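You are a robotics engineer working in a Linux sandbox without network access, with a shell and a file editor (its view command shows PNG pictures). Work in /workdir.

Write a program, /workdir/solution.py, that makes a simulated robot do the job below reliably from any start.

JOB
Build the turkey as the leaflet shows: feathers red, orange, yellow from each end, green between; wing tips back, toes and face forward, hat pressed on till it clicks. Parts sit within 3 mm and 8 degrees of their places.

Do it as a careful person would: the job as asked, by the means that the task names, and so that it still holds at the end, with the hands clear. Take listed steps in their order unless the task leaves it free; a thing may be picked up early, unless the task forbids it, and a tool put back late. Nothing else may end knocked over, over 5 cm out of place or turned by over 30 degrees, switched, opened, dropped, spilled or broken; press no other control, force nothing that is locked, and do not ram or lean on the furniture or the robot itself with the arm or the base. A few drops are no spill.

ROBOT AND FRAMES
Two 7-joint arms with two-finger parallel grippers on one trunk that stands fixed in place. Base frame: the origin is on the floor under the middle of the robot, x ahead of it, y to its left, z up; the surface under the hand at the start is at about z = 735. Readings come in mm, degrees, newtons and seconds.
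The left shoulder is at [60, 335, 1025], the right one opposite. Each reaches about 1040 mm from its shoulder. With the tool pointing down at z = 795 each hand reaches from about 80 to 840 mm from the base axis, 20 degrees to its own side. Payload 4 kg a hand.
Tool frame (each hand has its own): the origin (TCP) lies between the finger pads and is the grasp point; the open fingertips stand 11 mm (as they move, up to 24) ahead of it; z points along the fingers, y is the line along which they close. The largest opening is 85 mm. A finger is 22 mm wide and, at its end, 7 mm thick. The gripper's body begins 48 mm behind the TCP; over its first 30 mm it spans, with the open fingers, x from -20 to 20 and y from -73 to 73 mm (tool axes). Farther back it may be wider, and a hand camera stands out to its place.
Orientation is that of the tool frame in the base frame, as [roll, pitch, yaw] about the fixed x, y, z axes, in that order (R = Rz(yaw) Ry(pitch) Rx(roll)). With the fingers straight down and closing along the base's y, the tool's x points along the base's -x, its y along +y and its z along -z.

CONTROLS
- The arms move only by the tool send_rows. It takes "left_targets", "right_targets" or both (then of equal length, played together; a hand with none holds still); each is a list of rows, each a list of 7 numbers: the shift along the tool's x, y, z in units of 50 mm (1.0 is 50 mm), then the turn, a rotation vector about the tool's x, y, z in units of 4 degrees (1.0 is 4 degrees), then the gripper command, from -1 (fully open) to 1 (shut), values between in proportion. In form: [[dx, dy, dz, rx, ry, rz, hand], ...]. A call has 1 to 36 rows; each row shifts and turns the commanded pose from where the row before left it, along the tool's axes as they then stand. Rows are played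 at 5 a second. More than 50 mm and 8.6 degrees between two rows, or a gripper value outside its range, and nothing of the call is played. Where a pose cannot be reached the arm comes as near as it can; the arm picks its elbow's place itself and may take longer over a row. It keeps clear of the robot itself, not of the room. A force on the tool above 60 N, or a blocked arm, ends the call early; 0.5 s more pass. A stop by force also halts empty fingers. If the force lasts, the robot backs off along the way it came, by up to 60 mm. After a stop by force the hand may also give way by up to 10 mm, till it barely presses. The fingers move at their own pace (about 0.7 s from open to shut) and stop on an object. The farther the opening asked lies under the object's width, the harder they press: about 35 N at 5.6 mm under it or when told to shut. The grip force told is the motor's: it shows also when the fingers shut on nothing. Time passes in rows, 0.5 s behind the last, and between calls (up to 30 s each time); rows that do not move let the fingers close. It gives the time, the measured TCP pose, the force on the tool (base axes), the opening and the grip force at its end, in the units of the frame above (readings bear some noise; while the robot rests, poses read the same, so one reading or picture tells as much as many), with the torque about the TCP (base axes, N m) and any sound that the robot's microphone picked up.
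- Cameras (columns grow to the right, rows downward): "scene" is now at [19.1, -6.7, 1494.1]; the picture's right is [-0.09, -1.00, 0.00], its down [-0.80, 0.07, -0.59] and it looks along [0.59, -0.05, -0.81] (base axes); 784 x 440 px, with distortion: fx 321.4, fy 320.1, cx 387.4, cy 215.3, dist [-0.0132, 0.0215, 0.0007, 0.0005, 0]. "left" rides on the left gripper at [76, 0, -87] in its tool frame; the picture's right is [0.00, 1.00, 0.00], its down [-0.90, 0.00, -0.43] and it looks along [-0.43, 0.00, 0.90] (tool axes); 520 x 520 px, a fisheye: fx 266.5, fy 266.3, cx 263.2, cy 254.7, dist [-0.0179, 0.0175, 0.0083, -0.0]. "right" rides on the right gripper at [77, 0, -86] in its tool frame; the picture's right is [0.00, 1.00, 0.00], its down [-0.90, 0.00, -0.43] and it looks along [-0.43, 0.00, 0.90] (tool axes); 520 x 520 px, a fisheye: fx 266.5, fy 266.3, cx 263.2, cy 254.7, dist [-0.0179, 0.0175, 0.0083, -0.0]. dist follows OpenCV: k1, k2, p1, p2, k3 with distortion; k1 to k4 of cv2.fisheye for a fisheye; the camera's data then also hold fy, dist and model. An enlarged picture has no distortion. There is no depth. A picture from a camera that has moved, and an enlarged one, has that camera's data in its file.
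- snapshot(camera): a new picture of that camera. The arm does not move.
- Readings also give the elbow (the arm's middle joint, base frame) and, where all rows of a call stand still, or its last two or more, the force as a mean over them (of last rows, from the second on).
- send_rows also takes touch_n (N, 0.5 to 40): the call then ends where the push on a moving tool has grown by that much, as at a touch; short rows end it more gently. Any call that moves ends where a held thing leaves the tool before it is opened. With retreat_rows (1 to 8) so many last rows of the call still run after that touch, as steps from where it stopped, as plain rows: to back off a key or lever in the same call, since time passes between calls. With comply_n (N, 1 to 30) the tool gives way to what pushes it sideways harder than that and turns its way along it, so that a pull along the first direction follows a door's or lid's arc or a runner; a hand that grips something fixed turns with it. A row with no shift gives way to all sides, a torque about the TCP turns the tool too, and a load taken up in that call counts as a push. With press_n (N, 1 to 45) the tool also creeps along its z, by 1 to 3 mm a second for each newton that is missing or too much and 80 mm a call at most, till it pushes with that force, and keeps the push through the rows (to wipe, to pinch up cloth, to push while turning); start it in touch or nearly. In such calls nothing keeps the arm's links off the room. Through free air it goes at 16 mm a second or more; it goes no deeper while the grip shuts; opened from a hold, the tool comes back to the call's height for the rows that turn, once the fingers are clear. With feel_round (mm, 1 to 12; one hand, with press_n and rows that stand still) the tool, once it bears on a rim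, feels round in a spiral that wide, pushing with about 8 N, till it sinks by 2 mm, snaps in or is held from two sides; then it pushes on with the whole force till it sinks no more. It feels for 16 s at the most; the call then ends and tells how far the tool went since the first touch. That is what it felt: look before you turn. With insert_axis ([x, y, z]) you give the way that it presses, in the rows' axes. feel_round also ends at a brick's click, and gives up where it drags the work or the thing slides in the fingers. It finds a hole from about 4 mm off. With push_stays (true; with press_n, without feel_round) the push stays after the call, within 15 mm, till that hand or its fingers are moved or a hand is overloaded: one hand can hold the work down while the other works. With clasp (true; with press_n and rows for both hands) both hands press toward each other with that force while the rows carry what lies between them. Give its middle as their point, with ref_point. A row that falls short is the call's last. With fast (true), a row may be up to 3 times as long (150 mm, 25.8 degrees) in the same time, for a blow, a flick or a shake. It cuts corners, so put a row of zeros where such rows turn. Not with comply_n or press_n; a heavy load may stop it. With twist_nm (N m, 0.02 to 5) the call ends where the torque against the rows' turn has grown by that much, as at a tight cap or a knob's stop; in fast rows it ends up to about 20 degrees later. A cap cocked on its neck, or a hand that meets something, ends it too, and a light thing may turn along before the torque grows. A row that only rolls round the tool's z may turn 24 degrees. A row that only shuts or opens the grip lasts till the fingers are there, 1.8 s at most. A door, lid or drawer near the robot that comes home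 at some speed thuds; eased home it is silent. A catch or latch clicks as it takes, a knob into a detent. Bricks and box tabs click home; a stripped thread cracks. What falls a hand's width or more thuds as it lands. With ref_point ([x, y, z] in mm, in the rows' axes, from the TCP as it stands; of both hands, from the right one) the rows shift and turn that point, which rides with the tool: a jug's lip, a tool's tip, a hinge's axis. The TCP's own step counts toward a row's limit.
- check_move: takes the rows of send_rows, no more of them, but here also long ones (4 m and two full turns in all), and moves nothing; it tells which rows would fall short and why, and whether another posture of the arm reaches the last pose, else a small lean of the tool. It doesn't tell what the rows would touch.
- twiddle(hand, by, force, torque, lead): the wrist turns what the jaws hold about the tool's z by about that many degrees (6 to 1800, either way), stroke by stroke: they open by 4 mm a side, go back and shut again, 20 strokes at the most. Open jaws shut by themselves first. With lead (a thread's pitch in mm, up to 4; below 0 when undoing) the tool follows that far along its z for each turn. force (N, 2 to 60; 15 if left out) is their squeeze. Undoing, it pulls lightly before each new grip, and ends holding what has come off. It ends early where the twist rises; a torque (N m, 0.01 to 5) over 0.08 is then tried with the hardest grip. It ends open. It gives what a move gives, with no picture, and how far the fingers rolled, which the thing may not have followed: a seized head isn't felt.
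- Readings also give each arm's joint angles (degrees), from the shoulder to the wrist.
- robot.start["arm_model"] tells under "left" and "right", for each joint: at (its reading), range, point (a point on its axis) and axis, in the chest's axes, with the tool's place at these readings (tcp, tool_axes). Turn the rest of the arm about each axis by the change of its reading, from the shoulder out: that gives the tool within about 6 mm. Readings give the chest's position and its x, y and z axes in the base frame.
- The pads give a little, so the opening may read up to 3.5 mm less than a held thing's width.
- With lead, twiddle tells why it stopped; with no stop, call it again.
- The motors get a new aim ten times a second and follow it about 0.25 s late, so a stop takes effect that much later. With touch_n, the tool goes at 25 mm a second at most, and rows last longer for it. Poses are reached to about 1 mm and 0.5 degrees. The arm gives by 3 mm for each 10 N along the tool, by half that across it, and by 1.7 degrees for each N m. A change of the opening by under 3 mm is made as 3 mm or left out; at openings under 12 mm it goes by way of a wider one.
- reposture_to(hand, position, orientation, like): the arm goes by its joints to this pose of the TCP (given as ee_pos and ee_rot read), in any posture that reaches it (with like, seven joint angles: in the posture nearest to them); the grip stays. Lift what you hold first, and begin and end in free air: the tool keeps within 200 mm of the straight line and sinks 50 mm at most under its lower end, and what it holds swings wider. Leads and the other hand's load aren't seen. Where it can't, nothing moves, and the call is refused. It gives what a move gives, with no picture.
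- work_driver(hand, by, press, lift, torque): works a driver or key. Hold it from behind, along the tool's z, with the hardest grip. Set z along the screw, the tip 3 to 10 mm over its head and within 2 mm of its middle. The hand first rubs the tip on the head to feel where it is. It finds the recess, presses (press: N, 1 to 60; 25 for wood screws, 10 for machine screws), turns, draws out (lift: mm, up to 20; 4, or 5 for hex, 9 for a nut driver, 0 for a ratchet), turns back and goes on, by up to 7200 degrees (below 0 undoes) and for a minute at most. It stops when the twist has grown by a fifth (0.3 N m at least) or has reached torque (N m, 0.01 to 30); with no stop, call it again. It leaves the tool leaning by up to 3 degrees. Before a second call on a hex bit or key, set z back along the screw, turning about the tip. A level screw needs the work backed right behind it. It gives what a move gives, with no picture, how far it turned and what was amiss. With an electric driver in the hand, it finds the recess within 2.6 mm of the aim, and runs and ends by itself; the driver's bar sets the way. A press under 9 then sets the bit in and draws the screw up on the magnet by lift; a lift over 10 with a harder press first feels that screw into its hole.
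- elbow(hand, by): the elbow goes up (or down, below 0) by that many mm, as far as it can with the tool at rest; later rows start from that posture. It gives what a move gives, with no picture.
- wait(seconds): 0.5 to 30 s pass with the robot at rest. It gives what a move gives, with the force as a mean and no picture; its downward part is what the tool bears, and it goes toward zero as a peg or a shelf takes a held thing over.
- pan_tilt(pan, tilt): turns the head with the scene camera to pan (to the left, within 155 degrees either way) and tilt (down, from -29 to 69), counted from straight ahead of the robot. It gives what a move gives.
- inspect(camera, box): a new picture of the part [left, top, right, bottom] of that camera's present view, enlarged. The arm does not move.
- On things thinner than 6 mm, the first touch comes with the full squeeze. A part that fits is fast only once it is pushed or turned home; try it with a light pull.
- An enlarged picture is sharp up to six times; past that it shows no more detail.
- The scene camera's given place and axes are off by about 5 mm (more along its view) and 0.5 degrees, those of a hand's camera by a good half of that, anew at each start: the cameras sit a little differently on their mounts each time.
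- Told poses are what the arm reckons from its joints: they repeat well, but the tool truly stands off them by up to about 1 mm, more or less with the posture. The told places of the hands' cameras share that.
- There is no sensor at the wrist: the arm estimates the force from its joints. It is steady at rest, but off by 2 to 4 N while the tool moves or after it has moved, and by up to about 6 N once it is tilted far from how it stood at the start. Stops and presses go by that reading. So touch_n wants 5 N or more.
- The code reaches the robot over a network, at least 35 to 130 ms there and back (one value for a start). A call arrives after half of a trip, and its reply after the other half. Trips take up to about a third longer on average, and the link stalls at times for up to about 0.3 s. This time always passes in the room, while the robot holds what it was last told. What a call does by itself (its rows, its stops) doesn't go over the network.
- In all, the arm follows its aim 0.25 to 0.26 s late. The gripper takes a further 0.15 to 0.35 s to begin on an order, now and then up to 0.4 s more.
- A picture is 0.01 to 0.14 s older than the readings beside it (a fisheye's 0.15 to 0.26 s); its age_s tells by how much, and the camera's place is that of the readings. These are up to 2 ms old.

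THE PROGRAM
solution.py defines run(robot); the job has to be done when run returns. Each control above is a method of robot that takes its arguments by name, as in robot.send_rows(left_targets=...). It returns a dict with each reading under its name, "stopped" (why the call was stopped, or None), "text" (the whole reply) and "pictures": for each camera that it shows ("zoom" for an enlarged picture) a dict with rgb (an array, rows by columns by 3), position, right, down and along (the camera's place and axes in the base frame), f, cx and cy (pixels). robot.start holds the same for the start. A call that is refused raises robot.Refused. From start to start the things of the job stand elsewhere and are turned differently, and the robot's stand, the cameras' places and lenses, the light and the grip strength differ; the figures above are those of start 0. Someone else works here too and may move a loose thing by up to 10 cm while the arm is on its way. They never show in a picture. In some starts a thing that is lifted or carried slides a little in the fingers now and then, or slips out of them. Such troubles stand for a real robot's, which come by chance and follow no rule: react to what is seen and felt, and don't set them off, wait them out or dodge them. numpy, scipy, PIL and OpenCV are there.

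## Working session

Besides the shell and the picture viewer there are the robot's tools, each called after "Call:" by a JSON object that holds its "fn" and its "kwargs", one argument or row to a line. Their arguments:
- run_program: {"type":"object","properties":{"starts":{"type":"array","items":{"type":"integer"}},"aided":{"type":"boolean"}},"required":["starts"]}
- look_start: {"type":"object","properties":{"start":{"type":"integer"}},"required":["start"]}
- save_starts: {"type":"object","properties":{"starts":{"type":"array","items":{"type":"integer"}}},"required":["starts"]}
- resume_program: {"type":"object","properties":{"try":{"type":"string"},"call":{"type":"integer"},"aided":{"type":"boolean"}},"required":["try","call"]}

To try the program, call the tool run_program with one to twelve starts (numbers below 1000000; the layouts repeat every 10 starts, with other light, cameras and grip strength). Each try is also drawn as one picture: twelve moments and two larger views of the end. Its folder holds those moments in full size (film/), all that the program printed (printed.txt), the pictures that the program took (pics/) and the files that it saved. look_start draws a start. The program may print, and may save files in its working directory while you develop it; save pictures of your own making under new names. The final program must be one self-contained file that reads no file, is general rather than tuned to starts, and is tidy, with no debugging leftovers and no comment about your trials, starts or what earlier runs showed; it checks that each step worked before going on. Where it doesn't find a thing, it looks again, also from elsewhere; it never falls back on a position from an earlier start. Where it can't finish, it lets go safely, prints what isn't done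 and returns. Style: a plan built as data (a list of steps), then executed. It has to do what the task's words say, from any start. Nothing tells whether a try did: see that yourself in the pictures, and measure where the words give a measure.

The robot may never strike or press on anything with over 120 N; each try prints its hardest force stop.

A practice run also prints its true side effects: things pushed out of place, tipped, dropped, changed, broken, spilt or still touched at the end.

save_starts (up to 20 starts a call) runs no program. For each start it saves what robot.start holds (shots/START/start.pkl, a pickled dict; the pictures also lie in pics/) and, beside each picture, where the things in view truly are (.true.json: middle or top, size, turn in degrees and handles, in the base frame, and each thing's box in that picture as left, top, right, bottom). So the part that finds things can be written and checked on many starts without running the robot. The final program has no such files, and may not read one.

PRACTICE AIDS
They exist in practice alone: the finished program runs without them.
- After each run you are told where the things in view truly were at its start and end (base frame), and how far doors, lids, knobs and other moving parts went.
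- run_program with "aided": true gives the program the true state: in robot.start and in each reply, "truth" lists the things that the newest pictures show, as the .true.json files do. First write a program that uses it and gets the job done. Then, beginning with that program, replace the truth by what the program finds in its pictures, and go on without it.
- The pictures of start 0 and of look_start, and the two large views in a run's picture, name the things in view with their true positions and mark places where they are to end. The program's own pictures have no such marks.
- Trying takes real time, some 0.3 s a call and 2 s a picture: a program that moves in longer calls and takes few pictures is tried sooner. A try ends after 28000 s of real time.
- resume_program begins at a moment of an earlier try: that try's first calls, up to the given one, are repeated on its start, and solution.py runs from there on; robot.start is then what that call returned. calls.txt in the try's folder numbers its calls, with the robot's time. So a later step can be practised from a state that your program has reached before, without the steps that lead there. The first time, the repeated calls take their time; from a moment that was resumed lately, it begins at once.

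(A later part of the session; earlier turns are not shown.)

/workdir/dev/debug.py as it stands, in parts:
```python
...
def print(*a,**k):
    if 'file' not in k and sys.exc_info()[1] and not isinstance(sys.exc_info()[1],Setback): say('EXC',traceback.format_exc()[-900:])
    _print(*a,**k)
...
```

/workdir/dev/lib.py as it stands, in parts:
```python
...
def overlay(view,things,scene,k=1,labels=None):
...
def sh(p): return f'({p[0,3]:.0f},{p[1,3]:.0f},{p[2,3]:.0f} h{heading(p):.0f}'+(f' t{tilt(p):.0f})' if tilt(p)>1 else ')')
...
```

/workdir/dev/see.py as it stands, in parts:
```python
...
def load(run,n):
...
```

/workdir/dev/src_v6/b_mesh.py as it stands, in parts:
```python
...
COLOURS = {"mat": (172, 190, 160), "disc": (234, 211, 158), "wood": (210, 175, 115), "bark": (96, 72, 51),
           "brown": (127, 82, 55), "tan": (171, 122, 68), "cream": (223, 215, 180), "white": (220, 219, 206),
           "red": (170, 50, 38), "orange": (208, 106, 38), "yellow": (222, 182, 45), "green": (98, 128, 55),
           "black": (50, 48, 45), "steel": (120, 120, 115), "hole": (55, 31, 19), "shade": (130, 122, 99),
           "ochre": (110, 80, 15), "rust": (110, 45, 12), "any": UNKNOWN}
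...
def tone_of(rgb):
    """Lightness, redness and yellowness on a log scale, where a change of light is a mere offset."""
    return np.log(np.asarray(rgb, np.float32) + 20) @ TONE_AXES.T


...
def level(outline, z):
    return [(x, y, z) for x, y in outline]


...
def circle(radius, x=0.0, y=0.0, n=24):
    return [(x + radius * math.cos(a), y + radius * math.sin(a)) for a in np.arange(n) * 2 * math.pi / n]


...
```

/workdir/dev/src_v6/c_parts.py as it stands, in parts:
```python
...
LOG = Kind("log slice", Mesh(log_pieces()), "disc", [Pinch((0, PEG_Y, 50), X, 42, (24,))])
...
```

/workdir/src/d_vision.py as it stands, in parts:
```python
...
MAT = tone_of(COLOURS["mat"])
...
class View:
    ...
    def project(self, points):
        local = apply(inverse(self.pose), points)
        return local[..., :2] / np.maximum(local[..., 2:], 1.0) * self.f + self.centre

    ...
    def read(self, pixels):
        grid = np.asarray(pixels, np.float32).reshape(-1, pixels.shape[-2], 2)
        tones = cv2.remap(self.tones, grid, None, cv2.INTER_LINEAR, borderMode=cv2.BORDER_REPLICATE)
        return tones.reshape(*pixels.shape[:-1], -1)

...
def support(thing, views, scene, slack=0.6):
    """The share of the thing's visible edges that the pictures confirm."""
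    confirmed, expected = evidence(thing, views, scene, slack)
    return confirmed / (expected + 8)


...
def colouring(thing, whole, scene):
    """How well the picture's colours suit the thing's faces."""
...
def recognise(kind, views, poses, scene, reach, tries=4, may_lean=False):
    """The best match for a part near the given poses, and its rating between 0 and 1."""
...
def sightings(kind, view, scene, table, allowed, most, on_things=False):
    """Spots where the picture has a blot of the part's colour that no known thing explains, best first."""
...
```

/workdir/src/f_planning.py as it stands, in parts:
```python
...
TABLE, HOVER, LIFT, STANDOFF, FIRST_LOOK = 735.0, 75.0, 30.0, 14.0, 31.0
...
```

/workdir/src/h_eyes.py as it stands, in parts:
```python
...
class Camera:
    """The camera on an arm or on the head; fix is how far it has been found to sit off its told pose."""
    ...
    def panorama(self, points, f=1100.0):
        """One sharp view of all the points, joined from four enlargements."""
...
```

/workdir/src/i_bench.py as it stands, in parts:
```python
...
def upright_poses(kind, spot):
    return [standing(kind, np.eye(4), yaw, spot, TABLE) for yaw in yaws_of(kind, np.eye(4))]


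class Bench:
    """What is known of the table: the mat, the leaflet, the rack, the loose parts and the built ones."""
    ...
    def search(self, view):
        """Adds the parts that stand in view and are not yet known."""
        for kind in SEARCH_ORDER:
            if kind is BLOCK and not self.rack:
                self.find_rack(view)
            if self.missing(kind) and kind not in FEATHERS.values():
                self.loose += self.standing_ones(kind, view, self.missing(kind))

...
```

```bash
cd /workdir && cat src/d_vision.py
```

```text
# ----------------------------------------------------------------------------- matching models to pictures

MAT = tone_of(COLOURS["mat"])
HUE_WEIGHT = np.array([1.0, 3.0, 2.0], np.float32)
SEARCH = 13


@dataclass(eq=False)
class View:
    """A picture without distortion; spread tells how far its camera may be from the given pose."""
    tones: np.ndarray
    pose: np.ndarray
    f: float
    centre: np.ndarray
    spread: tuple = (0.01,) * 6

    @property
    def eye(self):
        return self.pose[:3, 3]

    def project(self, points):
        local = apply(inverse(self.pose), points)
        return local[..., :2] / np.maximum(local[..., 2:], 1.0) * self.f + self.centre

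    def rays(self, pixels):
        flat = (np.asarray(pixels) - self.centre) / self.f
        return unit(np.concatenate([flat, np.ones_like(flat[..., :1])], -1)) @ self.pose[:3, :3].T

    def at_height(self, pixels, z):
        rays = self.rays(pixels)
        return self.eye + rays * (z - self.eye[2]) / np.minimum(rays[..., 2:], -0.05)

    def scale_at(self, point):
        return self.f / max(apply(inverse(self.pose), point)[2], 40.0)

    def shows(self, pixels, margin=3):
        return ((pixels > margin) & (pixels < np.array(self.tones.shape[1::-1]) - 1 - margin)).all(-1)

    def grid(self, stride=1):
        return np.stack(np.meshgrid(*(np.arange(0.0, n, stride) for n in self.tones.shape[1::-1])), -1)

    def read(self, pixels):
        grid = np.asarray(pixels, np.float32).reshape(-1, pixels.shape[-2], 2)
        tones = cv2.remap(self.tones, grid, None, cv2.INTER_LINEAR, borderMode=cv2.BORDER_REPLICATE)
        return tones.reshape(*pixels.shape[:-1], -1)

    def around(self, point, radius, scale):
        """The part of the picture round a point, at no more than that many pixels per mm."""
        size = np.array(self.tones.shape[1::-1])
        middle, half = self.project(point), 1.3 * radius * self.scale_at(point)
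        low = np.clip(middle - half, 0, size - 16).astype(int)
        high = np.clip(middle + half, low + 16, size).astype(int)
        factor = min(scale / self.scale_at(point), 1.0)
        factor = max(factor, 4 / (high - low).min())
        tones = cv2.resize(self.tones[low[1]:high[1], low[0]:high[0]], None, fx=factor, fy=factor,
                           interpolation=cv2.INTER_AREA)
        return View(cv2.GaussianBlur(tones, (0, 0), 0.8), self.pose, self.f * factor,
                    (self.centre - low + 0.5) * factor - 0.5, self.spread)


def trace(eye, rays, scene):
    """What should show along these rays: its depth, which thing of the scene it is, and its tone."""
    depth, owner, tones = np.full(len(rays), np.inf), np.full(len(rays), -1), np.tile(MAT, (len(rays), 1))
    for index, thing in enumerate(scene):
        mesh, axes = thing.kind.mesh, thing.pose[:3, :3]
        met, face = mesh.depths((eye - thing.pose[:3, 3]) @ axes, rays @ axes)
        nearer = met < depth
        if nearer.any():
            depth[nearer], owner[nearer], tones[nearer] = met[nearer], index, mesh.tones[face[nearer]]
            tones[nearer, 0] -= 0.3 * (1 - np.maximum(mesh.normals[face[nearer]] @ axes[2], -0.5))
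    return depth, owner, tones


def cast(view, pixels, scene):
    return trace(view.eye, view.rays(pixels), scene)


@dataclass
class Edges:
    """Points on the edges of a thing that a view should show, and the change of tone across each."""
    points: np.ndarray
    pixels: np.ndarray
    normals: np.ndarray
    contrast: np.ndarray
    weights: np.ndarray


def edges_of(thing, view, scene, most=260):
    mesh = thing.kind.mesh
    ends = mesh.vertices[mesh.edges]
    facing = ((apply(inverse(thing.pose), view.eye) - ends[:, :1]) * mesh.normals[mesh.sides]).sum(2) > 0
    shown = (facing[:, 0] != facing[:, 1]) | (facing.all(1) & (mesh.rims | mesh.creases))
    ends = apply(thing.pose, ends[shown])
    spans = np.diff(view.project(ends), axis=1)[:, 0]
    lengths = np.minimum(norm(spans), 1500.0)
    marks = np.arange(1.0, lengths.sum(), 2.0)
    edge = np.searchsorted(np.cumsum(lengths), marks)
    share = (np.cumsum(lengths)[edge] - marks) / lengths[edge]
    points = ends[edge, 1] + (ends[edge, 0] - ends[edge, 1]) * share[:, None]
    chosen = np.flatnonzero(view.shows(view.project(points)))
    stride = math.ceil(len(chosen) / most) or 1
    points, edge = points[chosen[::stride]], edge[chosen[::stride]]
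    pixels, normals = view.project(points), unit(spans[edge])[:, ::-1] * (-1, 1)
    depth, _, tones = cast(view, np.concatenate([pixels, pixels + 1.5 * normals, pixels - 1.5 * normals]), scene)
    _, ahead, behind = np.split(tones, 3)
    contrast = np.nan_to_num(ahead - behind) * HUE_WEIGHT
    weights = np.clip(norm(contrast) / 0.3, 0.3, 1.0) * np.where(mesh.rough[shown][edge], 0.1, 1.0)
    weights *= 2.0 * stride / view.scale_at(thing.middle)
    free = depth[:len(points)] > norm(points - view.eye) - 0.6
    return Edges(points[free], pixels[free], normals[free], contrast[free], weights[free])


def edge_peaks(edges, view, reach):
    """Looks across each edge for steps of tone: where they lie, in pixels, and how well they suit."""
    steps = np.arange(-reach - 3.0, reach + 4)
    across = edges.pixels[:, None] + steps[:, None] * edges.normals[:, None]
    along = edges.normals[:, None, ::-1] * (-1.5, 1.5)
    line = (view.read(across - along) + view.read(across) + view.read(across + along)) / 3
    slope = norm(line[:, 3:-1] - line[:, 1:-3])
    before, peak, after = slope[:, :-2], slope[:, 1:-1], slope[:, 2:]
    places = steps[3:-3] + 0.5 * (before - after) / np.minimum(before - 2 * peak + after, -1e-6)
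    change = (line[:, 5:-1] - line[:, 1:-5]) * HUE_WEIGHT
    expected = np.repeat(edges.contrast[:, None], change.shape[1], 1)
    expected[..., 0] += np.clip(change[..., 0] - expected[..., 0], -0.25, 0.25)
    agreement = np.maximum((unit(change) * unit(expected)).sum(2), 0)
    suits = agreement ** 3 * np.minimum(norm(change) / (0.3 * norm(expected) + 1e-6), 1)
    found = (peak > before) & (peak >= after) & view.shows(across[:, 3:-3], 1)
    return np.where(found, places, 0), np.where(found, suits * peak ** 2 / (peak ** 2 + 0.04 ** 2), 0)


@dataclass(eq=False)
class Play:
    """Things that may be off together, by about spread: mm along and degrees about the frame's axes."""
    things: list
    frame: np.ndarray
    spread: tuple


def levers(frame, points, gradients):
    """How the pixels across the edges follow a nudge of a frame that carries the points."""
    gradients = gradients @ frame[:3, :3]
    return np.c_[gradients, np.radians(np.cross(apply(inverse(frame), points), gradients))]


def fit(views, plays, scene, reaches=(8.0, 3.0, 1.2)):
    """Moves things and cameras till the edges of the models lie on those of the pictures."""
    things = list(dict.fromkeys(thing for play in plays for thing in play.things))
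    stiffness = np.concatenate([item.spread for item in plays + views]) ** -2.0
    total = np.zeros(len(stiffness))
    for reach in reaches:
        rows = []
        for (index, whole), thing in itertools.product(enumerate(views, len(plays)), things):
            view = whole.around(thing.middle, thing.kind.mesh.radius + 2 * reach, (SEARCH - 2) / reach)
            edges = edges_of(thing, view, scene)
            if not len(edges.points):
                continue
            local = apply(inverse(view.pose), edges.points)
            gradients = np.c_[edges.normals, -(edges.normals * local[:, :2]).sum(1) / local[:, 2]]
            gradients = gradients * view.f / local[:, 2:] @ view.pose[:3, :3].T
            slopes = np.zeros((len(local), len(total) // 6, 6))
            slopes[:, index] = -levers(view.pose, edges.points, gradients)
            for k, play in enumerate(plays):
                if thing in play.things:
                    slopes[:, k] = levers(play.frame, edges.points, gradients)
            scale = view.scale_at(thing.middle)
            rows.append((slopes.reshape(len(local), -1), *edge_peaks(edges, view, SEARCH), edges.weights / 6,
                         np.full(len(local), min(reach * scale, SEARCH)),
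                         np.full(len(local), math.hypot(0.35, 0.12 * scale))))
        if not rows:
            return
        slopes, places, suits, weights, radii, noise = (np.concatenate(column) for column in zip(*rows))
        step = np.zeros(len(total))
        for narrowing in np.geomspace(0.6, 0.15, 12):
            width = np.maximum(radii * narrowing, 0.8)
            pulls = suits * np.exp(-0.5 * ((places - (slopes @ step)[:, None]) / width[:, None]) ** 2)
            trust = weights / (pulls.sum(1) + 0.15) / (noise ** 2 + (0.2 * width) ** 2)
            step = np.linalg.solve(slopes.T * (trust * pulls.sum(1)) @ slopes + np.diag(stiffness),
                                   slopes.T @ (trust * (pulls * places).sum(1)) - stiffness * total)
        total += step
        for play, vector in zip(plays, step.reshape(-1, 6)):
            motion = play.frame @ nudge(vector) @ np.linalg.inv(play.frame)
            play.frame = motion @ play.frame
            for thing in play.things:
                thing.pose = motion @ thing.pose
        for view, vector in zip(views, step.reshape(-1, 6)[len(plays):]):
            view.pose = view.pose @ nudge(vector)


def evidence(thing, views, scene, slack=0.6):
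    """How many mm of the thing's edges the pictures confirm, and how many they should show."""
    confirmed = expected = 0.0
    for whole in views:
        view = whole.around(thing.middle, thing.kind.mesh.radius + 5, 2 / slack)
        edges = edges_of(thing, view, scene)
        if len(edges.points):
            places, suits = edge_peaks(edges, view, 4)
            width = max(slack * view.scale_at(thing.middle), 1.0)
            confirmed += edges.weights @ (suits * np.exp(-0.5 * (places / width) ** 2)).max(1)
            expected += edges.weights.sum()
    return confirmed, expected


def support(thing, views, scene, slack=0.6):
    """The share of the thing's visible edges that the pictures confirm."""
    confirmed, expected = evidence(thing, views, scene, slack)
    return confirmed / (expected + 8)


def steady(views):
    return [replace(view, spread=(0.01,) * 6) for view in views]


def refit(thing, views, scene, frame, spread):
    """Fits a thing anew from starts all round its pose; moves it, and says so, if one turns out clearly better."""
    first, free = thing.pose, np.array(spread) > 2
    kick, slide = 1.2 * np.diag(spread)[free], np.r_[-frame[2, :3], 0, 0, 0] * free
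    results = [(support(thing, views, scene) + 0.05, first)]
    for ring in (np.r_[np.outer((0, 7, 13), slide), kick, -kick], np.r_[[19 * slide], 2 * kick, -2 * kick]):
        for start in ring:
            thing.pose = frame @ nudge(start) @ inverse(frame) @ first
            fit(steady(views), [Play([thing], frame @ nudge(start), spread)], scene, (6, 3, 1.2))
            results.append((support(thing, views, scene) - 0.002 * norm(start), thing.pose))
        rating, thing.pose = max(results, key=lambda result: result[0])
        if rating > 0.62:
            break
    return thing.pose is not first


def likeness(tones, expected):
    """How well tones, taken relative to the mat's, suit the expected ones."""
    tolerance = np.array([0.3, 0.05, 0.05]) + np.array([0.15, 0.2, 0.2]) * abs(expected)
    return np.exp(-0.5 * (((tones - expected) / tolerance) ** 2).sum(-1))


def bareness(tones):
    """How much tones, taken relative to the mat's, look like the mat in light or shade."""
    return np.exp(-0.5 * ((tones[..., 0] / 0.45) ** 2 + (np.maximum(tones[..., 1], 0) / 0.035) ** 2
                          + (tones[..., 2] / 0.12) ** 2))


def colouring(thing, whole, scene):
    """How well the picture's colours suit the thing's faces."""
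    view = whole.around(thing.middle, thing.kind.mesh.radius, 30 / thing.kind.mesh.radius)
    pixels = view.grid(2).reshape(-1, 2)
    _, owner, tones = cast(view, pixels, scene)
    own = (owner == scene.index(thing)) & ~np.isnan(tones[:, 0])
    if own.sum() < 8 or own.all():
        return 0.0
    misfit = view.read(pixels) - tones
    light = np.nanmedian(misfit[owner < 0] if (owner < 0).sum() > 20 else misfit, 0)
    seen, expected = tones[own] + misfit[own] - light - MAT, tones[own] - MAT
    in_glare = expected * (1, 0.7, 0.7) + (0.25, 0, 0)
    return np.maximum(likeness(seen, expected), 0.7 * likeness(seen, in_glare)).mean()


def standing(kind, rest, yaw, middle, table):
    """The pose of a part that lies on the table that way up, with its middle over that point."""
    pose = turn(z=yaw) @ rest
    corners = apply(pose, kind.mesh.vertices)
    return placed(pose, np.r_[middle[:2] - apply(pose, kind.mesh.middle)[:2], table - corners[:, 2].min()])


def proposals(kind, whole, poses, scene, reach):
    """Slides the model over the picture from each of the poses; gives the best poses first."""
    middle = apply(poses[0], kind.mesh.middle)
    view = whole.around(middle, kind.mesh.radius + reach, max(26 / kind.mesh.radius, 0.3))
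    slopes = np.stack(np.gradient(cv2.GaussianBlur(view.tones * HUE_WEIGHT, (0, 0), 1.0), axis=(1, 0)), -2)
    slopes = slopes.reshape(*slopes.shape[:2], 6)
    span = math.ceil(reach * view.scale_at(middle))
    slopes = np.pad(slopes / (norm(slopes)[..., None] + 0.04), ((span, span), (span, span), (0, 0)))
    windows = np.lib.stride_tricks.sliding_window_view(slopes.astype(np.float32), (2 * span + 1,) * 2, (0, 1))
    results = []
    for pose in poses:
        thing = Thing(kind, pose)
        edges = edges_of(thing, view, scene + [thing], 120)
        sure = edges.contrast / np.maximum(norm(edges.contrast), 0.25)[:, None] * edges.weights[:, None]
        wanted = (edges.normals[:, :, None] * sure[:, None]).reshape(-1, 6)
        columns, rows = np.round(edges.pixels).astype(int).T
        scores = np.tensordot(wanted.astype(np.float32), windows[rows, columns], 2)
        offset = np.array(np.unravel_index(scores.argmax(), scores.shape))[::-1] - span
        spot = view.at_height(view.project(thing.middle) + offset, thing.middle[2])
        results.append((scores.max() / (norm(wanted).sum() + 0.3 * kind.mesh.radius),
                        shift(*(spot - thing.middle)) @ pose))
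    return [pose for _, pose in sorted(results, key=lambda result: -result[0])]


def gap(kind, pose, other):
    """The distance and the angle between two poses of a part, not counting its symmetries."""
    step = difference(pose, kind.nearest(other, pose))
    return norm(step[:3]), norm(step[3:])


def recognise(kind, views, poses, scene, reach, tries=4, may_lean=False):
    """The best match for a part near the given poses, and its rating between 0 and 1."""
    def rated(thing):
        things = scene + [thing]
        colours = np.mean([colouring(thing, view, things) for view in views])
        return support(thing, views, things, 0.8) * colours ** 0.5, thing

    starts, results, views = [], [], steady(views)
    for pose in proposals(kind, views[0], poses, scene, reach):
        if len(starts) < tries and all(max(gap(kind, pose, other)) > 25 for other in starts):
            starts.append(pose)
    reaches = min(kind.mesh.radius / 5, 12.0), 3.0, 1.5
    for pose in starts:
        thing = Thing(kind, pose)
        fit(views, [Play([thing], shift(*thing.middle), (5, 5, 0.1, 0.1, 0.1, 10))], scene + [thing], reaches)
        tell_apart(thing, views, scene + [thing])
        results.append(rated(thing))
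        if may_lean:
            thing = Thing(kind, thing.pose)
            fit(views, [Play([thing], shift(*thing.middle), (6, 6, 6, 12, 12, 12))], scene + [thing], (10, 6, 3, 1.5))
            results.append((rated(thing)[0] - 0.06, thing))
    return max(results, key=lambda result: result[0])


def faces_away(thing, views, scene):
    """Whether the pale marks of a thing's face show where its back should be, or not where they should."""
    turned = [Thing(item.kind, item.pose @ turn(z=180)) if item is thing else item for item in scene]
    votes = 0.0
    for whole in views:
        view = whole.around(thing.middle, thing.kind.mesh.radius, 1.5)
        pixels = view.grid().reshape(-1, 2)
        (_, owner, tones), (_, other_owner, other_tones) = (cast(view, pixels, things) for things in (scene, turned))
        own = (owner == scene.index(thing)) & (owner == other_owner)
        misfit, change = (view.tones.reshape(-1, 3) - tones)[own, 1], (other_tones - tones)[own, 1]
        if (abs(change) < 0.02).any():
            misfit -= np.median(misfit[abs(change) < 0.02])
            votes += change @ (misfit - 0.5 * change - 0.15 * abs(change))
    return votes > 0.2


def tell_apart(thing, views, scene):
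    """Of the poses in which a thing has the same outline, gives it the one that its face or its hole shows."""
    if thing.kind.has_face and faces_away(thing, views, scene):
        thing.pose = thing.pose @ turn(z=180)
    if thing.kind.lookalikes:
        first, results = thing.pose, [(support(thing, views, scene) + 0.02, thing.pose)]
        for angle in thing.kind.lookalikes:
            thing.pose = first @ turn(z=angle)
            results.append((support(thing, views, scene), thing.pose))
        thing.pose = max(results, key=lambda result: result[0])[1]


def sightings(kind, view, scene, table, allowed, most, on_things=False):
    """Spots where the picture has a blot of the part's colour that no known thing explains, best first."""
    middle = view.at_height(np.array(view.tones.shape[1::-1]) / 2, table)
    small = view.around(middle, 1e4, 7 / min(kind.mesh.radius, 30))
    radius, pixels = kind.mesh.radius * small.scale_at(middle), small.grid()
    depth, _, expected = (column.reshape(*pixels.shape[:2], -1) for column in cast(small, pixels.reshape(-1, 2), scene))
    ground = np.where(np.isfinite(depth), small.eye + small.rays(pixels) * np.minimum(depth, 1e4),
                      small.at_height(pixels, table))
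    clear = cv2.dilate(np.isfinite(depth).astype(np.uint8), None) == 0
    open_ground = clear & allowed(ground)
    if not open_ground.any():
        return []
    mat = overall = np.median(small.tones[open_ground], 0)
    for _ in range(2):
        bare = (bareness(small.tones - mat) * open_ground)[..., None]
        sums = cv2.GaussianBlur(np.dstack([small.tones * bare, bare]), (0, 0), 14)
        mat = (sums[..., :3] + 0.01 * overall) / (sums[..., 3:] + 0.01)
    strange = (1 - bareness(small.tones - mat)) * allowed(ground)
    explained = cv2.dilate(np.nan_to_num(likeness(small.tones - mat, expected - MAT), nan=1.0), None)
    strange *= np.where(clear, 1.0, on_things * (1 - explained) ** 3 * (ground[..., 2] < table + 150))
    colour = strange * likeness(small.tones - mat, tone_of(COLOURS[kind.colour]) - MAT - (0.1, 0, 0))
    heat = cv2.GaussianBlur(colour, (0, 0), 0.4 * radius) - cv2.GaussianBlur(colour, (0, 0), radius)
    peaks = (heat == cv2.dilate(heat, np.ones((int(radius) | 1,) * 2))) & (heat > 0.01)
    return ground[peaks][np.argsort(-heat[peaks])[:most]]


def mat_mask(view, table):
    """The view with tones of 1 where it shows the green mat that lies in front of the robot, and of 0 elsewhere."""
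    ahead = np.array([(x, y, table) for x in range(350, 700, 10) for y in range(-400, 150, 10)], float)
    mat = np.median(view.read(view.project(ahead)), 0)
    return replace(view, tones=(bareness(cv2.GaussianBlur(view.tones, (0, 0), 1.5) - mat) > 0.3).astype(np.uint8))


def mat_outline(mask, table):
    solid = cv2.morphologyEx(mask.tones, cv2.MORPH_OPEN, np.ones((7, 7), np.uint8))
    border = max(cv2.findContours(solid, cv2.RETR_EXTERNAL, cv2.CHAIN_APPROX_NONE)[0], key=cv2.contourArea)
    return cv2.boxPoints(cv2.minAreaRect(mask.at_height(border[:, 0], table)[:, :2].astype(np.float32)))


def leaflet_pose(mask, outline, table):
    """The pose in which the leaflet's foot hides the mat while the mat shows all round it."""
    half, (low, high) = LEAFLET_SIZE[0] / 2, np.sort(outline, 0)[[0, -1]]
    plane = np.array(list(itertools.product(np.linspace(-half - 45, half + 45, 35), [0], range(-35, 90, 10))))
    outside = np.where((abs(plane[:, 0]) > half) | (plane[:, 2] < 0), 1, -1)
    xs, ys = np.arange(low[0] + 300, high[0], 10), np.arange(low[1], high[1], 15)
    spots = np.array(list(itertools.product(xs, ys, [table])))
    found = []
    for yaw in range(-110, -69, 4):
        points = apply(turn(z=yaw) @ turn(-LEAFLET_LEAN), plane) + spots[:, None]
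        scores = mask.read(mask.project(points))[..., 0] @ outside
        found.append((scores.max(), shift(*spots[scores.argmax()]) @ turn(z=yaw)))
    return max(found, key=lambda match: match[0])[1]


def inside_by(corners, points):
    """How far points lie inside a convex outline, seen from above."""
    inward = unit(np.roll(corners, -1, 0) - corners)[:, ::-1] * (-1, 1)
    inward *= np.sign(inward[0] @ (corners.mean(0) - corners[0]))
    return ((np.asarray(points)[..., None, :2] - corners) * inward).sum(-1).min(-1)
```

```bash
cd /workdir && cat src/h_eyes.py dev/t_leaf.py dev/lib.py; head -24 runs/033_start33/calls.txt | cut -c1-150; cat runs/033_start33/pics/006_scene.json runs/033_start33/pics/007_zoom.json; ls dev shots | head -100 | tr '\n' ' '
```

```text
# ----------------------------------------------------------------------------- the cameras

CORNERS = np.array(list(itertools.product((-1, 1), repeat=3)))


def view_of(picture):
    pose = shift(*picture["position"])
    pose[:3, :3] = Rotation.from_matrix(np.c_[picture["right"], picture["down"], picture["along"]]).as_matrix()
    return View(tone_of(picture["rgb"]), pose, picture["f"], np.array([picture["cx"], picture["cy"]]))


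class Camera:
    """The camera on an arm or on the head; fix is how far it has been found to sit off its told pose."""

    def __init__(self, link, name, arm=None):
        self.link, self.name, self.arm = link, name, arm
        self.plain = view_of(link.reply["pictures"][name])
        self.mount = inverse(self.carrier) @ self.plain.pose
        self.fix = np.eye(4)
        self.spread = (2.5, 2.5, 5, 0.3, 0.3, 0.3) if arm else (5, 5, 10, 0.5, 0.5, 0.5)

    @property
    def carrier(self):
        return self.arm.pose if self.arm else np.eye(4)

    def frame(self, points):
        """The box of the plain picture in which these points show."""
        local = apply(inverse(self.carrier @ self.mount @ self.fix), points)
        angles = np.arctan2(norm(local[:, :2]), local[:, 2])
        radii = self.plain.f * (angles if self.arm else np.tan(angles))
        pixels = unit(local[:, :2]) * radii[:, None] + self.plain.centre
        size = np.array(self.plain.tones.shape[1::-1])
        border = 40 if self.arm else 0
        low = np.clip(pixels.min(0), border, size - border - 60)
        return np.r_[low, np.clip(pixels.max(0), low + 60, size - border)]

    def enlarge(self, box):
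        view = view_of(self.link.call("inspect", camera=self.name, box=[int(n) for n in box])["pictures"]["zoom"])
        return replace(view, pose=view.pose @ self.fix, spread=self.spread)

    def look(self, point, radius):
        """An enlarged view of a ball in the room."""
        axes = (self.carrier @ self.mount)[:3, :2].T
        return self.enlarge(self.frame(point + radius * np.r_[axes, -axes]))

    def adopt(self, view, spread):
        """Takes a fitted view's pose as the camera's true one."""
        self.fix, self.spread = inverse(self.carrier @ self.mount) @ view.pose, spread

    def panorama(self, points, f=1100.0):
        """One sharp view of all the points, joined from four enlargements."""
        low, high = self.frame(points).reshape(2, 2)
        starts = [low + 0.46 * (high - low) * corner for corner in itertools.product((0, 1), repeat=2)]
        tiles = [self.enlarge(np.r_[start, start + 0.54 * (high - low)]) for start in starts]
        centre = f * np.max([tile.centre / tile.f for tile in tiles], 0)
        size = centre + f * np.max([(tile.tones.shape[1::-1] - tile.centre) / tile.f for tile in tiles], 0)
        sums = np.zeros((int(size[1]), int(size[0]), 4), np.float32)
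        for tile in tiles:
            ramps = [np.arange(length) for length in tile.tones.shape[:2]]
            feathering = np.outer(*(np.minimum(ramp, ramp[::-1]).clip(0, 40) for ramp in ramps))
            layer = cv2.warpAffine(np.dstack([tile.tones, feathering.astype(np.float32)]),
                                   np.c_[np.eye(2) * f / tile.f, centre - tile.centre * f / tile.f], sums.shape[1::-1])
            both = (layer[..., 3] > 0) & (sums[..., 3] > 0)
            if both.any():
                layer[..., :3] += np.median(sums[both, :3] / sums[both, 3:] - layer[both, :3], 0)
            sums += np.dstack([layer[..., :3] * layer[..., 3:], layer[..., 3]])
        tones = np.where(sums[..., 3:] > 0, sums[..., :3] / np.maximum(sums[..., 3:], 1e-6), 4).astype(np.float32)
        return View(tones, tiles[0].pose, f, centre, self.spread)

    def calibrate(self):
        """Finds how the camera sits on the hand from the look of the open finger pads."""
        pads, holders, _ = (Thing(kind, self.arm.pose) for kind in gripper_kinds(self.arm.width))
        view = self.enlarge(self.frame(apply(pads.pose, pads.kind.mesh.middle + CORNERS * (20, 58, 24))))
        fit([view], [Play([pads], pads.pose, (0.01,) * 6)], [pads, holders], (10, 5, 2.5, 1.2))
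        confirmed = support(pads, [view], [pads, holders]) > 0.4
        if confirmed:
            self.adopt(view, (0.4, 0.4, 0.6, 0.2, 0.2, 0.2))
        return confirmed

    def vantages(self, focus, points, things, elevation, distance):
        """Tool poses from which this hand's camera sees many of the points, each with its bearing; best first."""
        arm, around, found = self.arm, clouds(things), []
        hand = gripper_boxes(FULL_WIDTH)
        for bearing, roll in itertools.product(range(0, 360, 20), range(0, 360, 30)):
            outward = apply(turn(z=bearing) @ turn(y=-elevation), X)
            tool = turn(z=bearing) @ turn(y=min(max(70 - elevation, 0), 45)) @ turn(z=roll) @ DOWN
            eye = focus + distance * outward
            tool = shift(*eye - apply(tool, self.mount[:3, 3])) @ tool
            sight = -outward @ tool[:3, :3]
            if sight @ self.mount[:3, 2] < 0.88 or sight[0] < -0.4 or arm.slack(tool) < 3:
                continue
            if min(room(around, tool, hand).min(), height(tool, hand).min()) > 25:
                seen = trace(eye, unit(points - eye), things)[0] > norm(points - eye) - 1
                found.append((seen.mean() - 0.2 * math.exp(-arm.slack(tool) / 15), bearing, tool))
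        return [vantage[1:] for vantage in sorted(found, key=lambda vantage: -vantage[0])]


def hue_of(feather, view, scene):
    """Where a feather's colour lies on the way from red over orange and yellow to green."""
    pixels = view.project(feather.cloud)
    own = pixels[cast(view, pixels, scene)[1] == scene.index(feather)]
    _, red, yellow = np.median(view.read(own if len(own) else pixels), 0)
    return math.atan2(yellow, red)


exec(open('/workdir/dev/lib.py').read())
import re
def plains():
    seen=set()
    for d in sorted(glob.glob('runs/0[012]*_start*')):
        n=int(d.split('start')[1])
        for f in sorted(glob.glob(d+'/pics/*_scene.json'))[:2]:
            first='000_' in f
            if (n,first) in seen: continue
            seen.add((n,first))
            p=json.load(open(f));p['rgb']=cv2.imread(f[:-4]+'png')[...,::-1].copy()
            if p['rgb'].shape[1]==784: yield n,first,view_of(p)
if sys.argv[0].endswith('t_leaf.py'):
  for n,first,plain in plains():
    if first and len(sys.argv)<2: continue
    true=[p for k,p in pickle.load(open(f'dev/lay{n%10}.pkl','rb')) if k=='leaflet'][0]
    t=time.time();mask=mat_mask(plain,TABLE);p=leaflet_pose(mask,mat_outline(mask,TABLE),TABLE);b=Bench(plain)
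    print(n,first,sh(p),sh(b.leaflet.pose),f'err {gap(LEAFLET,p,true)[0]:.0f} {gap(LEAFLET,b.leaflet.pose,true)[0]:.0f} {time.time()-t:.1f}s')
import sys,pickle,glob,time,json
sys.path.insert(0,'/workdir/dev')
for f in sorted(glob.glob('/workdir/src/*.py')): exec(compile(open(f).read(),f,'exec'))
from mont import mont
np.set_printoptions(suppress=True,precision=2,linewidth=170)
def camT(p):
    T=shift(*p['position']);U,_,V=np.linalg.svd(np.stack([p['right'],p['down'],p['along']],1));T[:3,:3]=U@V;return T
def mkview(p,corr=None):
    return View(tone_of(p['rgb']),camT(p)@(np.eye(4) if corr is None else nudge(corr)),p['f'],np.array([p['cx'],p['cy']]))
def rgb_of(view):
    return np.clip(np.exp(view.tones@np.linalg.inv(TONE_AXES).T)-20,0,255).astype(np.uint8)
def overlay(view,things,scene,k=1,labels=None):
    im=cv2.resize(rgb_of(view),None,fx=k,fy=k)
    for j,t in enumerate(things):
        e=edges_of(t,view,scene,500)
        if not len(e.points): continue
        pl,su=edge_peaks(e,replace(view,tones=cv2.GaussianBlur(view.tones,(0,0),.8)),4)
        ok=(su*(abs(pl)<max(1.2,0.4*view.scale_at(t.middle)))).max(1)
        for p,o in zip(e.pixels,ok): cv2.circle(im,tuple(np.round((p+.5)*k-.5).astype(int).tolist()),1,(0,0,255) if o>0.3 else (255,0,255),-1)
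        if labels: cv2.putText(im,labels[j],tuple((view.project(t.middle)*k+[12,-12]).astype(int).tolist()),0,0.45,(255,0,0),1)
    return im
KINDS_={k.name:k for k in [LOG,BLOCK,FOOT,BEAD,BODY,WING,COLLAR,HEAD,HAT,RACK,LEAFLET,*FEATHERS.values()]}
def state(run,call,t='s'):
    class U(pickle.Unpickler):
        def persistent_load(s,p): return {'k':lambda:KINDS_[p[1]],'s':lambda:PLAN[p[1]],'z':lambda:np.zeros(p[1],np.float32),'r':lambda:None,'c':lambda:globals()[p[1]]}[p[0]]()
    return U(open(glob.glob(f'/workdir/runs/{run}*')[0]+f'/{t}{call}.pkl','rb')).load()
def sh(p): return f'({p[0,3]:.0f},{p[1,3]:.0f},{p[2,3]:.0f} h{heading(p):.0f}'+(f' t{tilt(p):.0f})' if tilt(p)>1 else ')')
def tl(p):
    az,ln=azimuth_and_lean(p);return f'({p[0,3]:.0f},{p[1,3]:.0f},{p[2,3]:.0f} az{az:.0f} ln{norm(ln):.0f})'
STEP={s.name:s for s in PLAN}
def put(arm,pose,width,load=None):
    r=arm.link.reply;r[arm.side+'_ee_pos']=pose[:3,3].tolist();r[arm.side+'_ee_rot']=Rotation.from_matrix(pose[:3,:3]).as_euler('xyz',degrees=True).tolist()
    r[arm.side+'_width']=width;arm.opening=width;arm.load=load
def routes(B,part,leg,g):
    """routes of one leg; text with the carry's heights"""
    b=B.bench;a=g[0].arm;o='';t0=time.time()
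    def go(goal,things):
        P=Pilot(a,goal,things,b.mat);t=time.time();st=P.route();TIMES.append((bool(a.load),time.time()-t,len(st)));return P,st
    try:
        put(a,a.park,g[0].opening);o='a';go(g[0].tool@shift(z=-HOVER),b.things)
        put(a,shift(*B.origin(part).way_out)@g[0].tool,g[0].width,Load(part,g[0].grip,g[0].width,0))
        if len(g)>2:
            o='h';go(g[1].tool,b.without(part));a.load=None;a=g[2].arm;put(a,g[2].tool,g[2].width,Load(part,g[2].grip,g[2].width,0))
        _,d,depth=B.goal_of(leg);o='c';P,st=go(shift(*-d*(depth+FIRST_LOOK))@g[-1].tool,b.without(part))
        hs='['+','.join(f'{P.headroom(p):.0f}' for p in st)+']';WAYS.append((part.kind.name,[P.start]+st,[P.headroom(p) for p in [P.start]+st]))
        put(a,g[-1].tool@shift(z=-0.7*HOVER),g[-1].opening);o='r';go(a.park,b.without(part)+[Thing(part.kind,B.goal_of(leg)[0])])
        return hs
    except Blocked: a.load=None;return 'BLOCKED'+o
TIMES=[];WAYS=[]
1 3.7 s reposture_to
2 4.8 s send_rows
3 8.1 s reposture_to
4 9.2 s pan_tilt
5 9.3 s snapshot
6 10.0 s inspect
7 10.1 s inspect
8 10.1 s inspect
9 10.2 s inspect
10 20.8 s send_rows
11 20.9 s inspect
12 25.9 s send_rows
13 30.8 s send_rows
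14 30.9 s inspect
15 35.7 s send_rows
16 35.8 s inspect
17 35.8 s inspect
18 35.9 s inspect
19 35.9 s inspect
20 44.7 s send_rows
21 46.0 s send_rows
22 46.1 s inspect
23 52.0 s send_rows
24 52.1 s inspect
{"position": [21.1, -10.8, 1495.8], "right": [-0.1393, -0.9903, 0.0], "down": [-0.7805, 0.1098, -0.6154], "along": [0.6094, -0.0857, -0.7882], "f": 359.0, "cx": 387.4, "cy": 215.3, "fy": 357.7, "dist": [-0.0132, 0.0215, 0.0007, 0.0005, 0], "model": "radial", "age_s": 0.115}{"position": [21.1, -10.8, 1495.8], "right": [-0.1393, -0.9902, 0.0], "down": [-0.7805, 0.1098, -0.6154], "along": [0.6094, -0.0857, -0.7882], "f": 859.5, "cx": 737.6, "cy": 340.6, "age_s": 0.11}dev: ba0.py base.py debug.py ed.py exp_collect.py exp_probe.py fin.py keep kin0.py lay0.pkl lay1.pkl lay2.pkl lay3.pkl lay4.pkl lay5.pkl lay6.pkl lay7.pkl lay8.pkl lay9.pkl lg.sh lib.py m.png m1.png m2.png mat0.pkl mat1.pkl mat2.pkl mat3.pkl mat4.pkl mat5.pkl mat6.pkl mat7.pkl mat8.pkl mat9.pkl mk.sh mont.py mount_r0.npy rect.py sb.sh see.py sf1.py sf2.pkl sf2.py sf3.pkl sf3.py sf4.pkl sf4.py shapefit.py showlog.py sol017.py src_v1 src_v3 src_v4 src_v5 src_v6 t_col.py t_dbg.py t_drop.py t_find.py t_j.py t_lay.py t_leaf.py t_pads.py t_plan.py t_wing.py x_1.py x_chaos.py x_probe.py  shots: 0 1 10 11 12 13 14 15 16 17 18 19 2 3 4 5 6 7 8 9 
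```

```bash
cd /workdir && sed -n 1,60p src/b_mesh.py; sed -n 1,90p src/c_parts.py; cat > dev/replay.py <<'E'
exec(open('/workdir/dev/lib.py').read())
def pic(run,n):
    f=glob.glob(f'/workdir/runs/{run}/pics/{n:03d}_*.json')[0]
    p=json.load(open(f));p['rgb']=cv2.imread(f[:-4]+'png')[...,::-1].copy();return p
class FakeLink:
    def __init__(s,run,n): s.run,s.n=run,n;s.reply={'pictures':{'scene':pic(run,n)}}
    def call(s,*a,**k): s.n+=1;return {'pictures':{'zoom':pic(s.run,s.n)}}
def first_look(run):
    n=int(sorted(glob.glob(f'/workdir/runs/{run}/pics/*_scene.json'))[1].split('/')[-1][:3])
    head=Camera(FakeLink(run,n),'scene');b=Bench(head.plain)
    return b,head.panorama(np.array(level(b.mat,TABLE)+level(b.mat,TABLE+150)))
E
cat > dev/t33.py <<'E'
exec(open('/workdir/dev/replay.py').read())
b,v=first_look('033_start33')
print(sh(b.leaflet.pose))
print(sightings(LOG,v,b.things,TABLE,b.on_mat,5))
r,t=recognise(LOG,[v],upright_poses(LOG,np.array([630,51,750.])),b.things,60);print(r,sh(t.pose),support(t,[v],[t],.8),colouring(t,v,[t]))
print('log tone',np.median(v.read(v.project(np.array([630,51,757])+np.array(level(circle(60),0)))),0),'mat',np.median(v.read(v.project(np.array([630,51,735])+np.array(level(circle(130),0)))),0),tone_of(COLOURS[LOG.colour]),MAT)
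b.search(v)
for t in b.things: print(t.kind.name,sh(t.pose))
cv2.imwrite('dev/m.png',overlay(v,b.things,b.things)[...,::-1])
E
python dev/t33.py
```

```text
# ----------------------------------------------------------------------------- polygon models

UNKNOWN = (math.nan,) * 3
COLOURS = {"mat": (172, 190, 160), "disc": (234, 211, 158), "wood": (210, 175, 115), "bark": (96, 72, 51),
           "brown": (127, 82, 55), "tan": (171, 122, 68), "cream": (223, 215, 180), "white": (220, 219, 206),
           "red": (170, 50, 38), "orange": (208, 106, 38), "yellow": (222, 182, 45), "green": (98, 128, 55),
           "black": (50, 48, 45), "steel": (120, 120, 115), "hole": (55, 31, 19), "shade": (130, 122, 99),
           "ochre": (110, 80, 15), "rust": (110, 45, 12), "any": UNKNOWN}
TONE_AXES = np.array([[1 / 3, 1 / 3, 1 / 3], [0.7, -0.7, 0.0], [0.25, 0.25, -0.5]], np.float32)


def tone_of(rgb):
    """Lightness, redness and yellowness on a log scale, where a change of light is a mere offset."""
    return np.log(np.asarray(rgb, np.float32) + 20) @ TONE_AXES.T


def triangulate(points, normal):
    """Cuts a plane polygon into triangles by clipping ears."""
    def left_of(a, b, c):
        return np.cross(points[b] - points[a], points[c] - points[a]) @ normal

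    rest, triangles = list(range(len(points))), []
    while len(rest) > 3:
        for k in range(len(rest)):
            a, b, c = rest[k - 2], rest[k - 1], rest[k]
            others = [i for i in rest if i not in (a, b, c)]
            covered = (left_of(a, b, others) > 0) & (left_of(b, c, others) > 0) & (left_of(c, a, others) > 0)
            if left_of(a, b, c) >= 0 and not covered.any():
                break
        triangles.append((a, b, c))
        rest.remove(b)
    return triangles + [tuple(rest)]


def loft(rings, colour):
    """A solid through a stack of polygons, each counter-clockwise seen from the next."""
    rings = np.array(rings, float)
    count, n = rings.shape[:2]
    faces = [[r * n + i, r * n + (i + 1) % n, (r + 1) * n + (i + 1) % n, (r + 1) * n + i]
             for r in range(count - 1) for i in range(n)]
    faces += [list(range(n - 1, -1, -1)), list(range((count - 1) * n, count * n))]
    return rings.reshape(-1, 3), faces, colour


def level(outline, z):
    return [(x, y, z) for x, y in outline]


def prism(outline, low, high, colour):
    return loft([level(outline, low), level(outline, high)], colour)


def patch(outline, z, colour):
    """A flat mark that faces up: a hole's mouth or paint."""
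    return np.array(level(outline, z + 0.02)), [list(range(len(outline)))], colour


def moved(piece, pose):
    return (apply(pose, piece[0]), *piece[1:])

# ----------------------------------------------------------------------------- the kit
# Each part stands on z = 0 and faces -y, as it does in the finished turkey.

LOG_TOP, PEG_X, PEG_Y, SLOT_Y, SLOT_DEPTH = 22.0, 17.0, -17.7, 46.3, 12.0
FAN_CENTRE, FAN_RADIUS, FAN_STEP, SOCKET_DEPTH = 52.0, 56.0, 22.0, 16.0
RACK_TOP, RACK_FLOOR = 21.0, 5.0
RACK_SLOTS = [(-44, -28), (0, -28), (44, -28), (-66, 28), (-22, 28), (22, 28), (66, 28)]
FEATHER_COLOURS = ["red", "orange", "yellow", "green", "yellow", "orange", "red"]
LEAFLET_SIZE, LEAFLET_LEAN = (422.0, 301.0), 30.0


def socket(index):
    """The axes of a socket of the tail block, with their origin in the middle of the fan."""
    return shift(z=FAN_CENTRE) @ turn(y=(3 - index) * FAN_STEP)


def log_pieces():
    peg = lathe([(4, LOG_TOP), (4, 64.8), (2.8, 66)], "wood", 16)
    return [prism(circle(84, n=36), 0, LOG_TOP, "bark"), patch(circle(80.4, n=60), LOG_TOP, "disc"),
            patch(rectangle(56.8, 24.8, y=SLOT_Y), LOG_TOP + 0.02, "hole"),
            moved(peg, shift(-PEG_X, PEG_Y)), moved(peg, shift(PEG_X, PEG_Y))]


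def block_pieces():
    arc = [(FAN_RADIUS * math.sin(a), FAN_CENTRE + FAN_RADIUS * math.cos(a))
           for a in np.radians(np.linspace(88, 0, 17))]
    mouth = patch(rectangle(12.5, 6.5), FAN_RADIUS, "hole")
    return [slab(mirrored([(27, 0), (28, 1), (28, 14), (50, 33.5)] + arc), 24, "brown"),
            *(moved(mouth, socket(index)) for index in range(7))]


def feather_pieces(colour):
    half = [(5.2, 0), (6, 1), (6, 20), (10.5, 38.5), (13, 54), (13.9, 66), (12.4, 77), (8, 88), (0, 96)]
    return [slab(mirrored(half), 6, colour)]


def rack_pieces():
    return [prism(rectangle(175, 91), 0, RACK_TOP, "wood")]


def full_rack_pieces():
    feather, = feather_pieces("orange")
    return rack_pieces() + [moved(feather, shift(x, y, RACK_FLOOR)) for x, y in RACK_SLOTS]


def foot_pieces():
    half = [(0, -35.4), (0.8, -35), (5, -25.1), (13.2, -30.3), (13.9, -29.5), (11, -8), (11, 5), (6, 11)]
    return [prism(mirrored(half), 0, 10, "orange"), patch(circle(4.6), 10, "rust"),
            moved(patch(circle(4.6), 0, "rust"), turn(180))]


def bead_pieces():
    profile = [(8.55, 0), (10, 2), (11.05, 5), (11.05, 13), (10, 16), (8.55, 18)]
    return [lathe(profile, "yellow"), patch(circle(4.6), 18, "ochre"),
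            moved(patch(circle(4.6), 0, "ochre"), turn(180))]


def body_pieces():
    side_peg = square_peg(8, 8, 29, 44, 1.2, "wood")
    belly = [(18.2 * x, 26.6 + 20.4 * z) for x, z in circle(1, n=32)]
    return [slab(mirrored([(25.5, 0), (29, 7), (29, 41.5), (24.9, 50.2), (16.8, 56)]), 36, "brown"),
            square_peg(12, 12, 56, 78, 1.2, "wood"), painted(belly, 18.1, "cream"),
            *(moved(side_peg, shift(z=30) @ turn(y=angle)) for angle in (-90, 90))]


def wing_pieces():
    outline = [(-8, 0), (24, 0), (38, 8.7), (38.6, 10), (30.5, 13), (34.9, 19), (35, 20.1), (24, 22),
               (25.6, 26.8), (25.7, 28.1), (4, 33), (-9, 31), (-15, 23), (-15, 10)]
    hole = painted(rectangle(8.9, 8.9, y=18), 6, "shade")
    return [moved(piece, turn(z=90)) for piece in (slab(outline, 12, "cream"), hole, moved(hole, turn(z=180)))]


def collar_pieces():
    scallop = [(16 + 6.2 * math.cos(a), 6.2 * math.sin(a)) for a in np.radians([-57, -28.5, 0, 28.5])]
    outline = np.concatenate([apply(turn(z=30 * k), level(scallop, 0))[:, :2] for k in range(12)])
    return [prism(outline, 0, 8, "white"), patch(rectangle(13, 13), 8, "shade"),
            moved(patch(rectangle(13, 13), 0, "shade"), turn(180))]


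def head_pieces():
    half = [(13, 0), (13, 21.1), (16, 24.7), (18.6, 30), (19, 36.4), (18, 41.4), (15.1, 46.9), (10.3, 51)]
    beak = loft([level(circle(5, y=31, n=4), 13), level(circle(1, y=31, n=4), 23.7)], "yellow")
    eyes = [painted(circle(radius, x, 40.25, 16), depth, colour) for x in (-7.5, 7.5)
            for radius, depth, colour in ((4.77, 13.5, "white"), (2.4, 13.8, "black"))]
    return [slab(mirrored(half), 26, "tan"), lathe([(3, 51), (3, 58.8), (1.8, 60)], "wood", 16),
            moved(beak, turn(90)), *eyes]


def hat_pieces():
    return [lathe([(20, 0), (20, 3.5)], "black"), lathe([(13, 3.5), (13, 10)], "orange"),
(547,150,735 h-96)
[[ 772.25 -363.38  735.  ]
 [ 475.86   26.77  735.  ]
 [ 564.91 -267.31  735.  ]
 [ 670.85 -201.68  735.  ]
 [ 550.98  317.13  735.  ]]
0.0 (632,54,735 h13) 0.11536139530413088 0.7193379971121172
log tone [5.44 0.06 0.19] mat [ 5.28 -0.05  0.08] [5.39 0.07 0.15] [ 5.27 -0.06  0.05]
leaflet (547,150,735 h-96)
rack (610,259,735 h-75)
red feather (631,288,740 h-75)
red feather (583,252,740 h-75)
orange feather (643,245,740 h-75)
orange feather (571,294,740 h-75)
yellow feather (620,330,740 h-75)
yellow feather (594,209,740 h-75)
green feather (654,203,740 h-75)
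body (737,-355,735 h-148)
head (615,-174,735 h143)
hat (533,-154,735 h2)
foot (694,-229,735 h76)
foot (797,-238,735 h167)
bead (608,-247,735 h2)
bead (854,-135,735 h3)
wing (558,-276,735 h29)
wing (478,30,735 h117)
collar (654,-76,735 h26)
```

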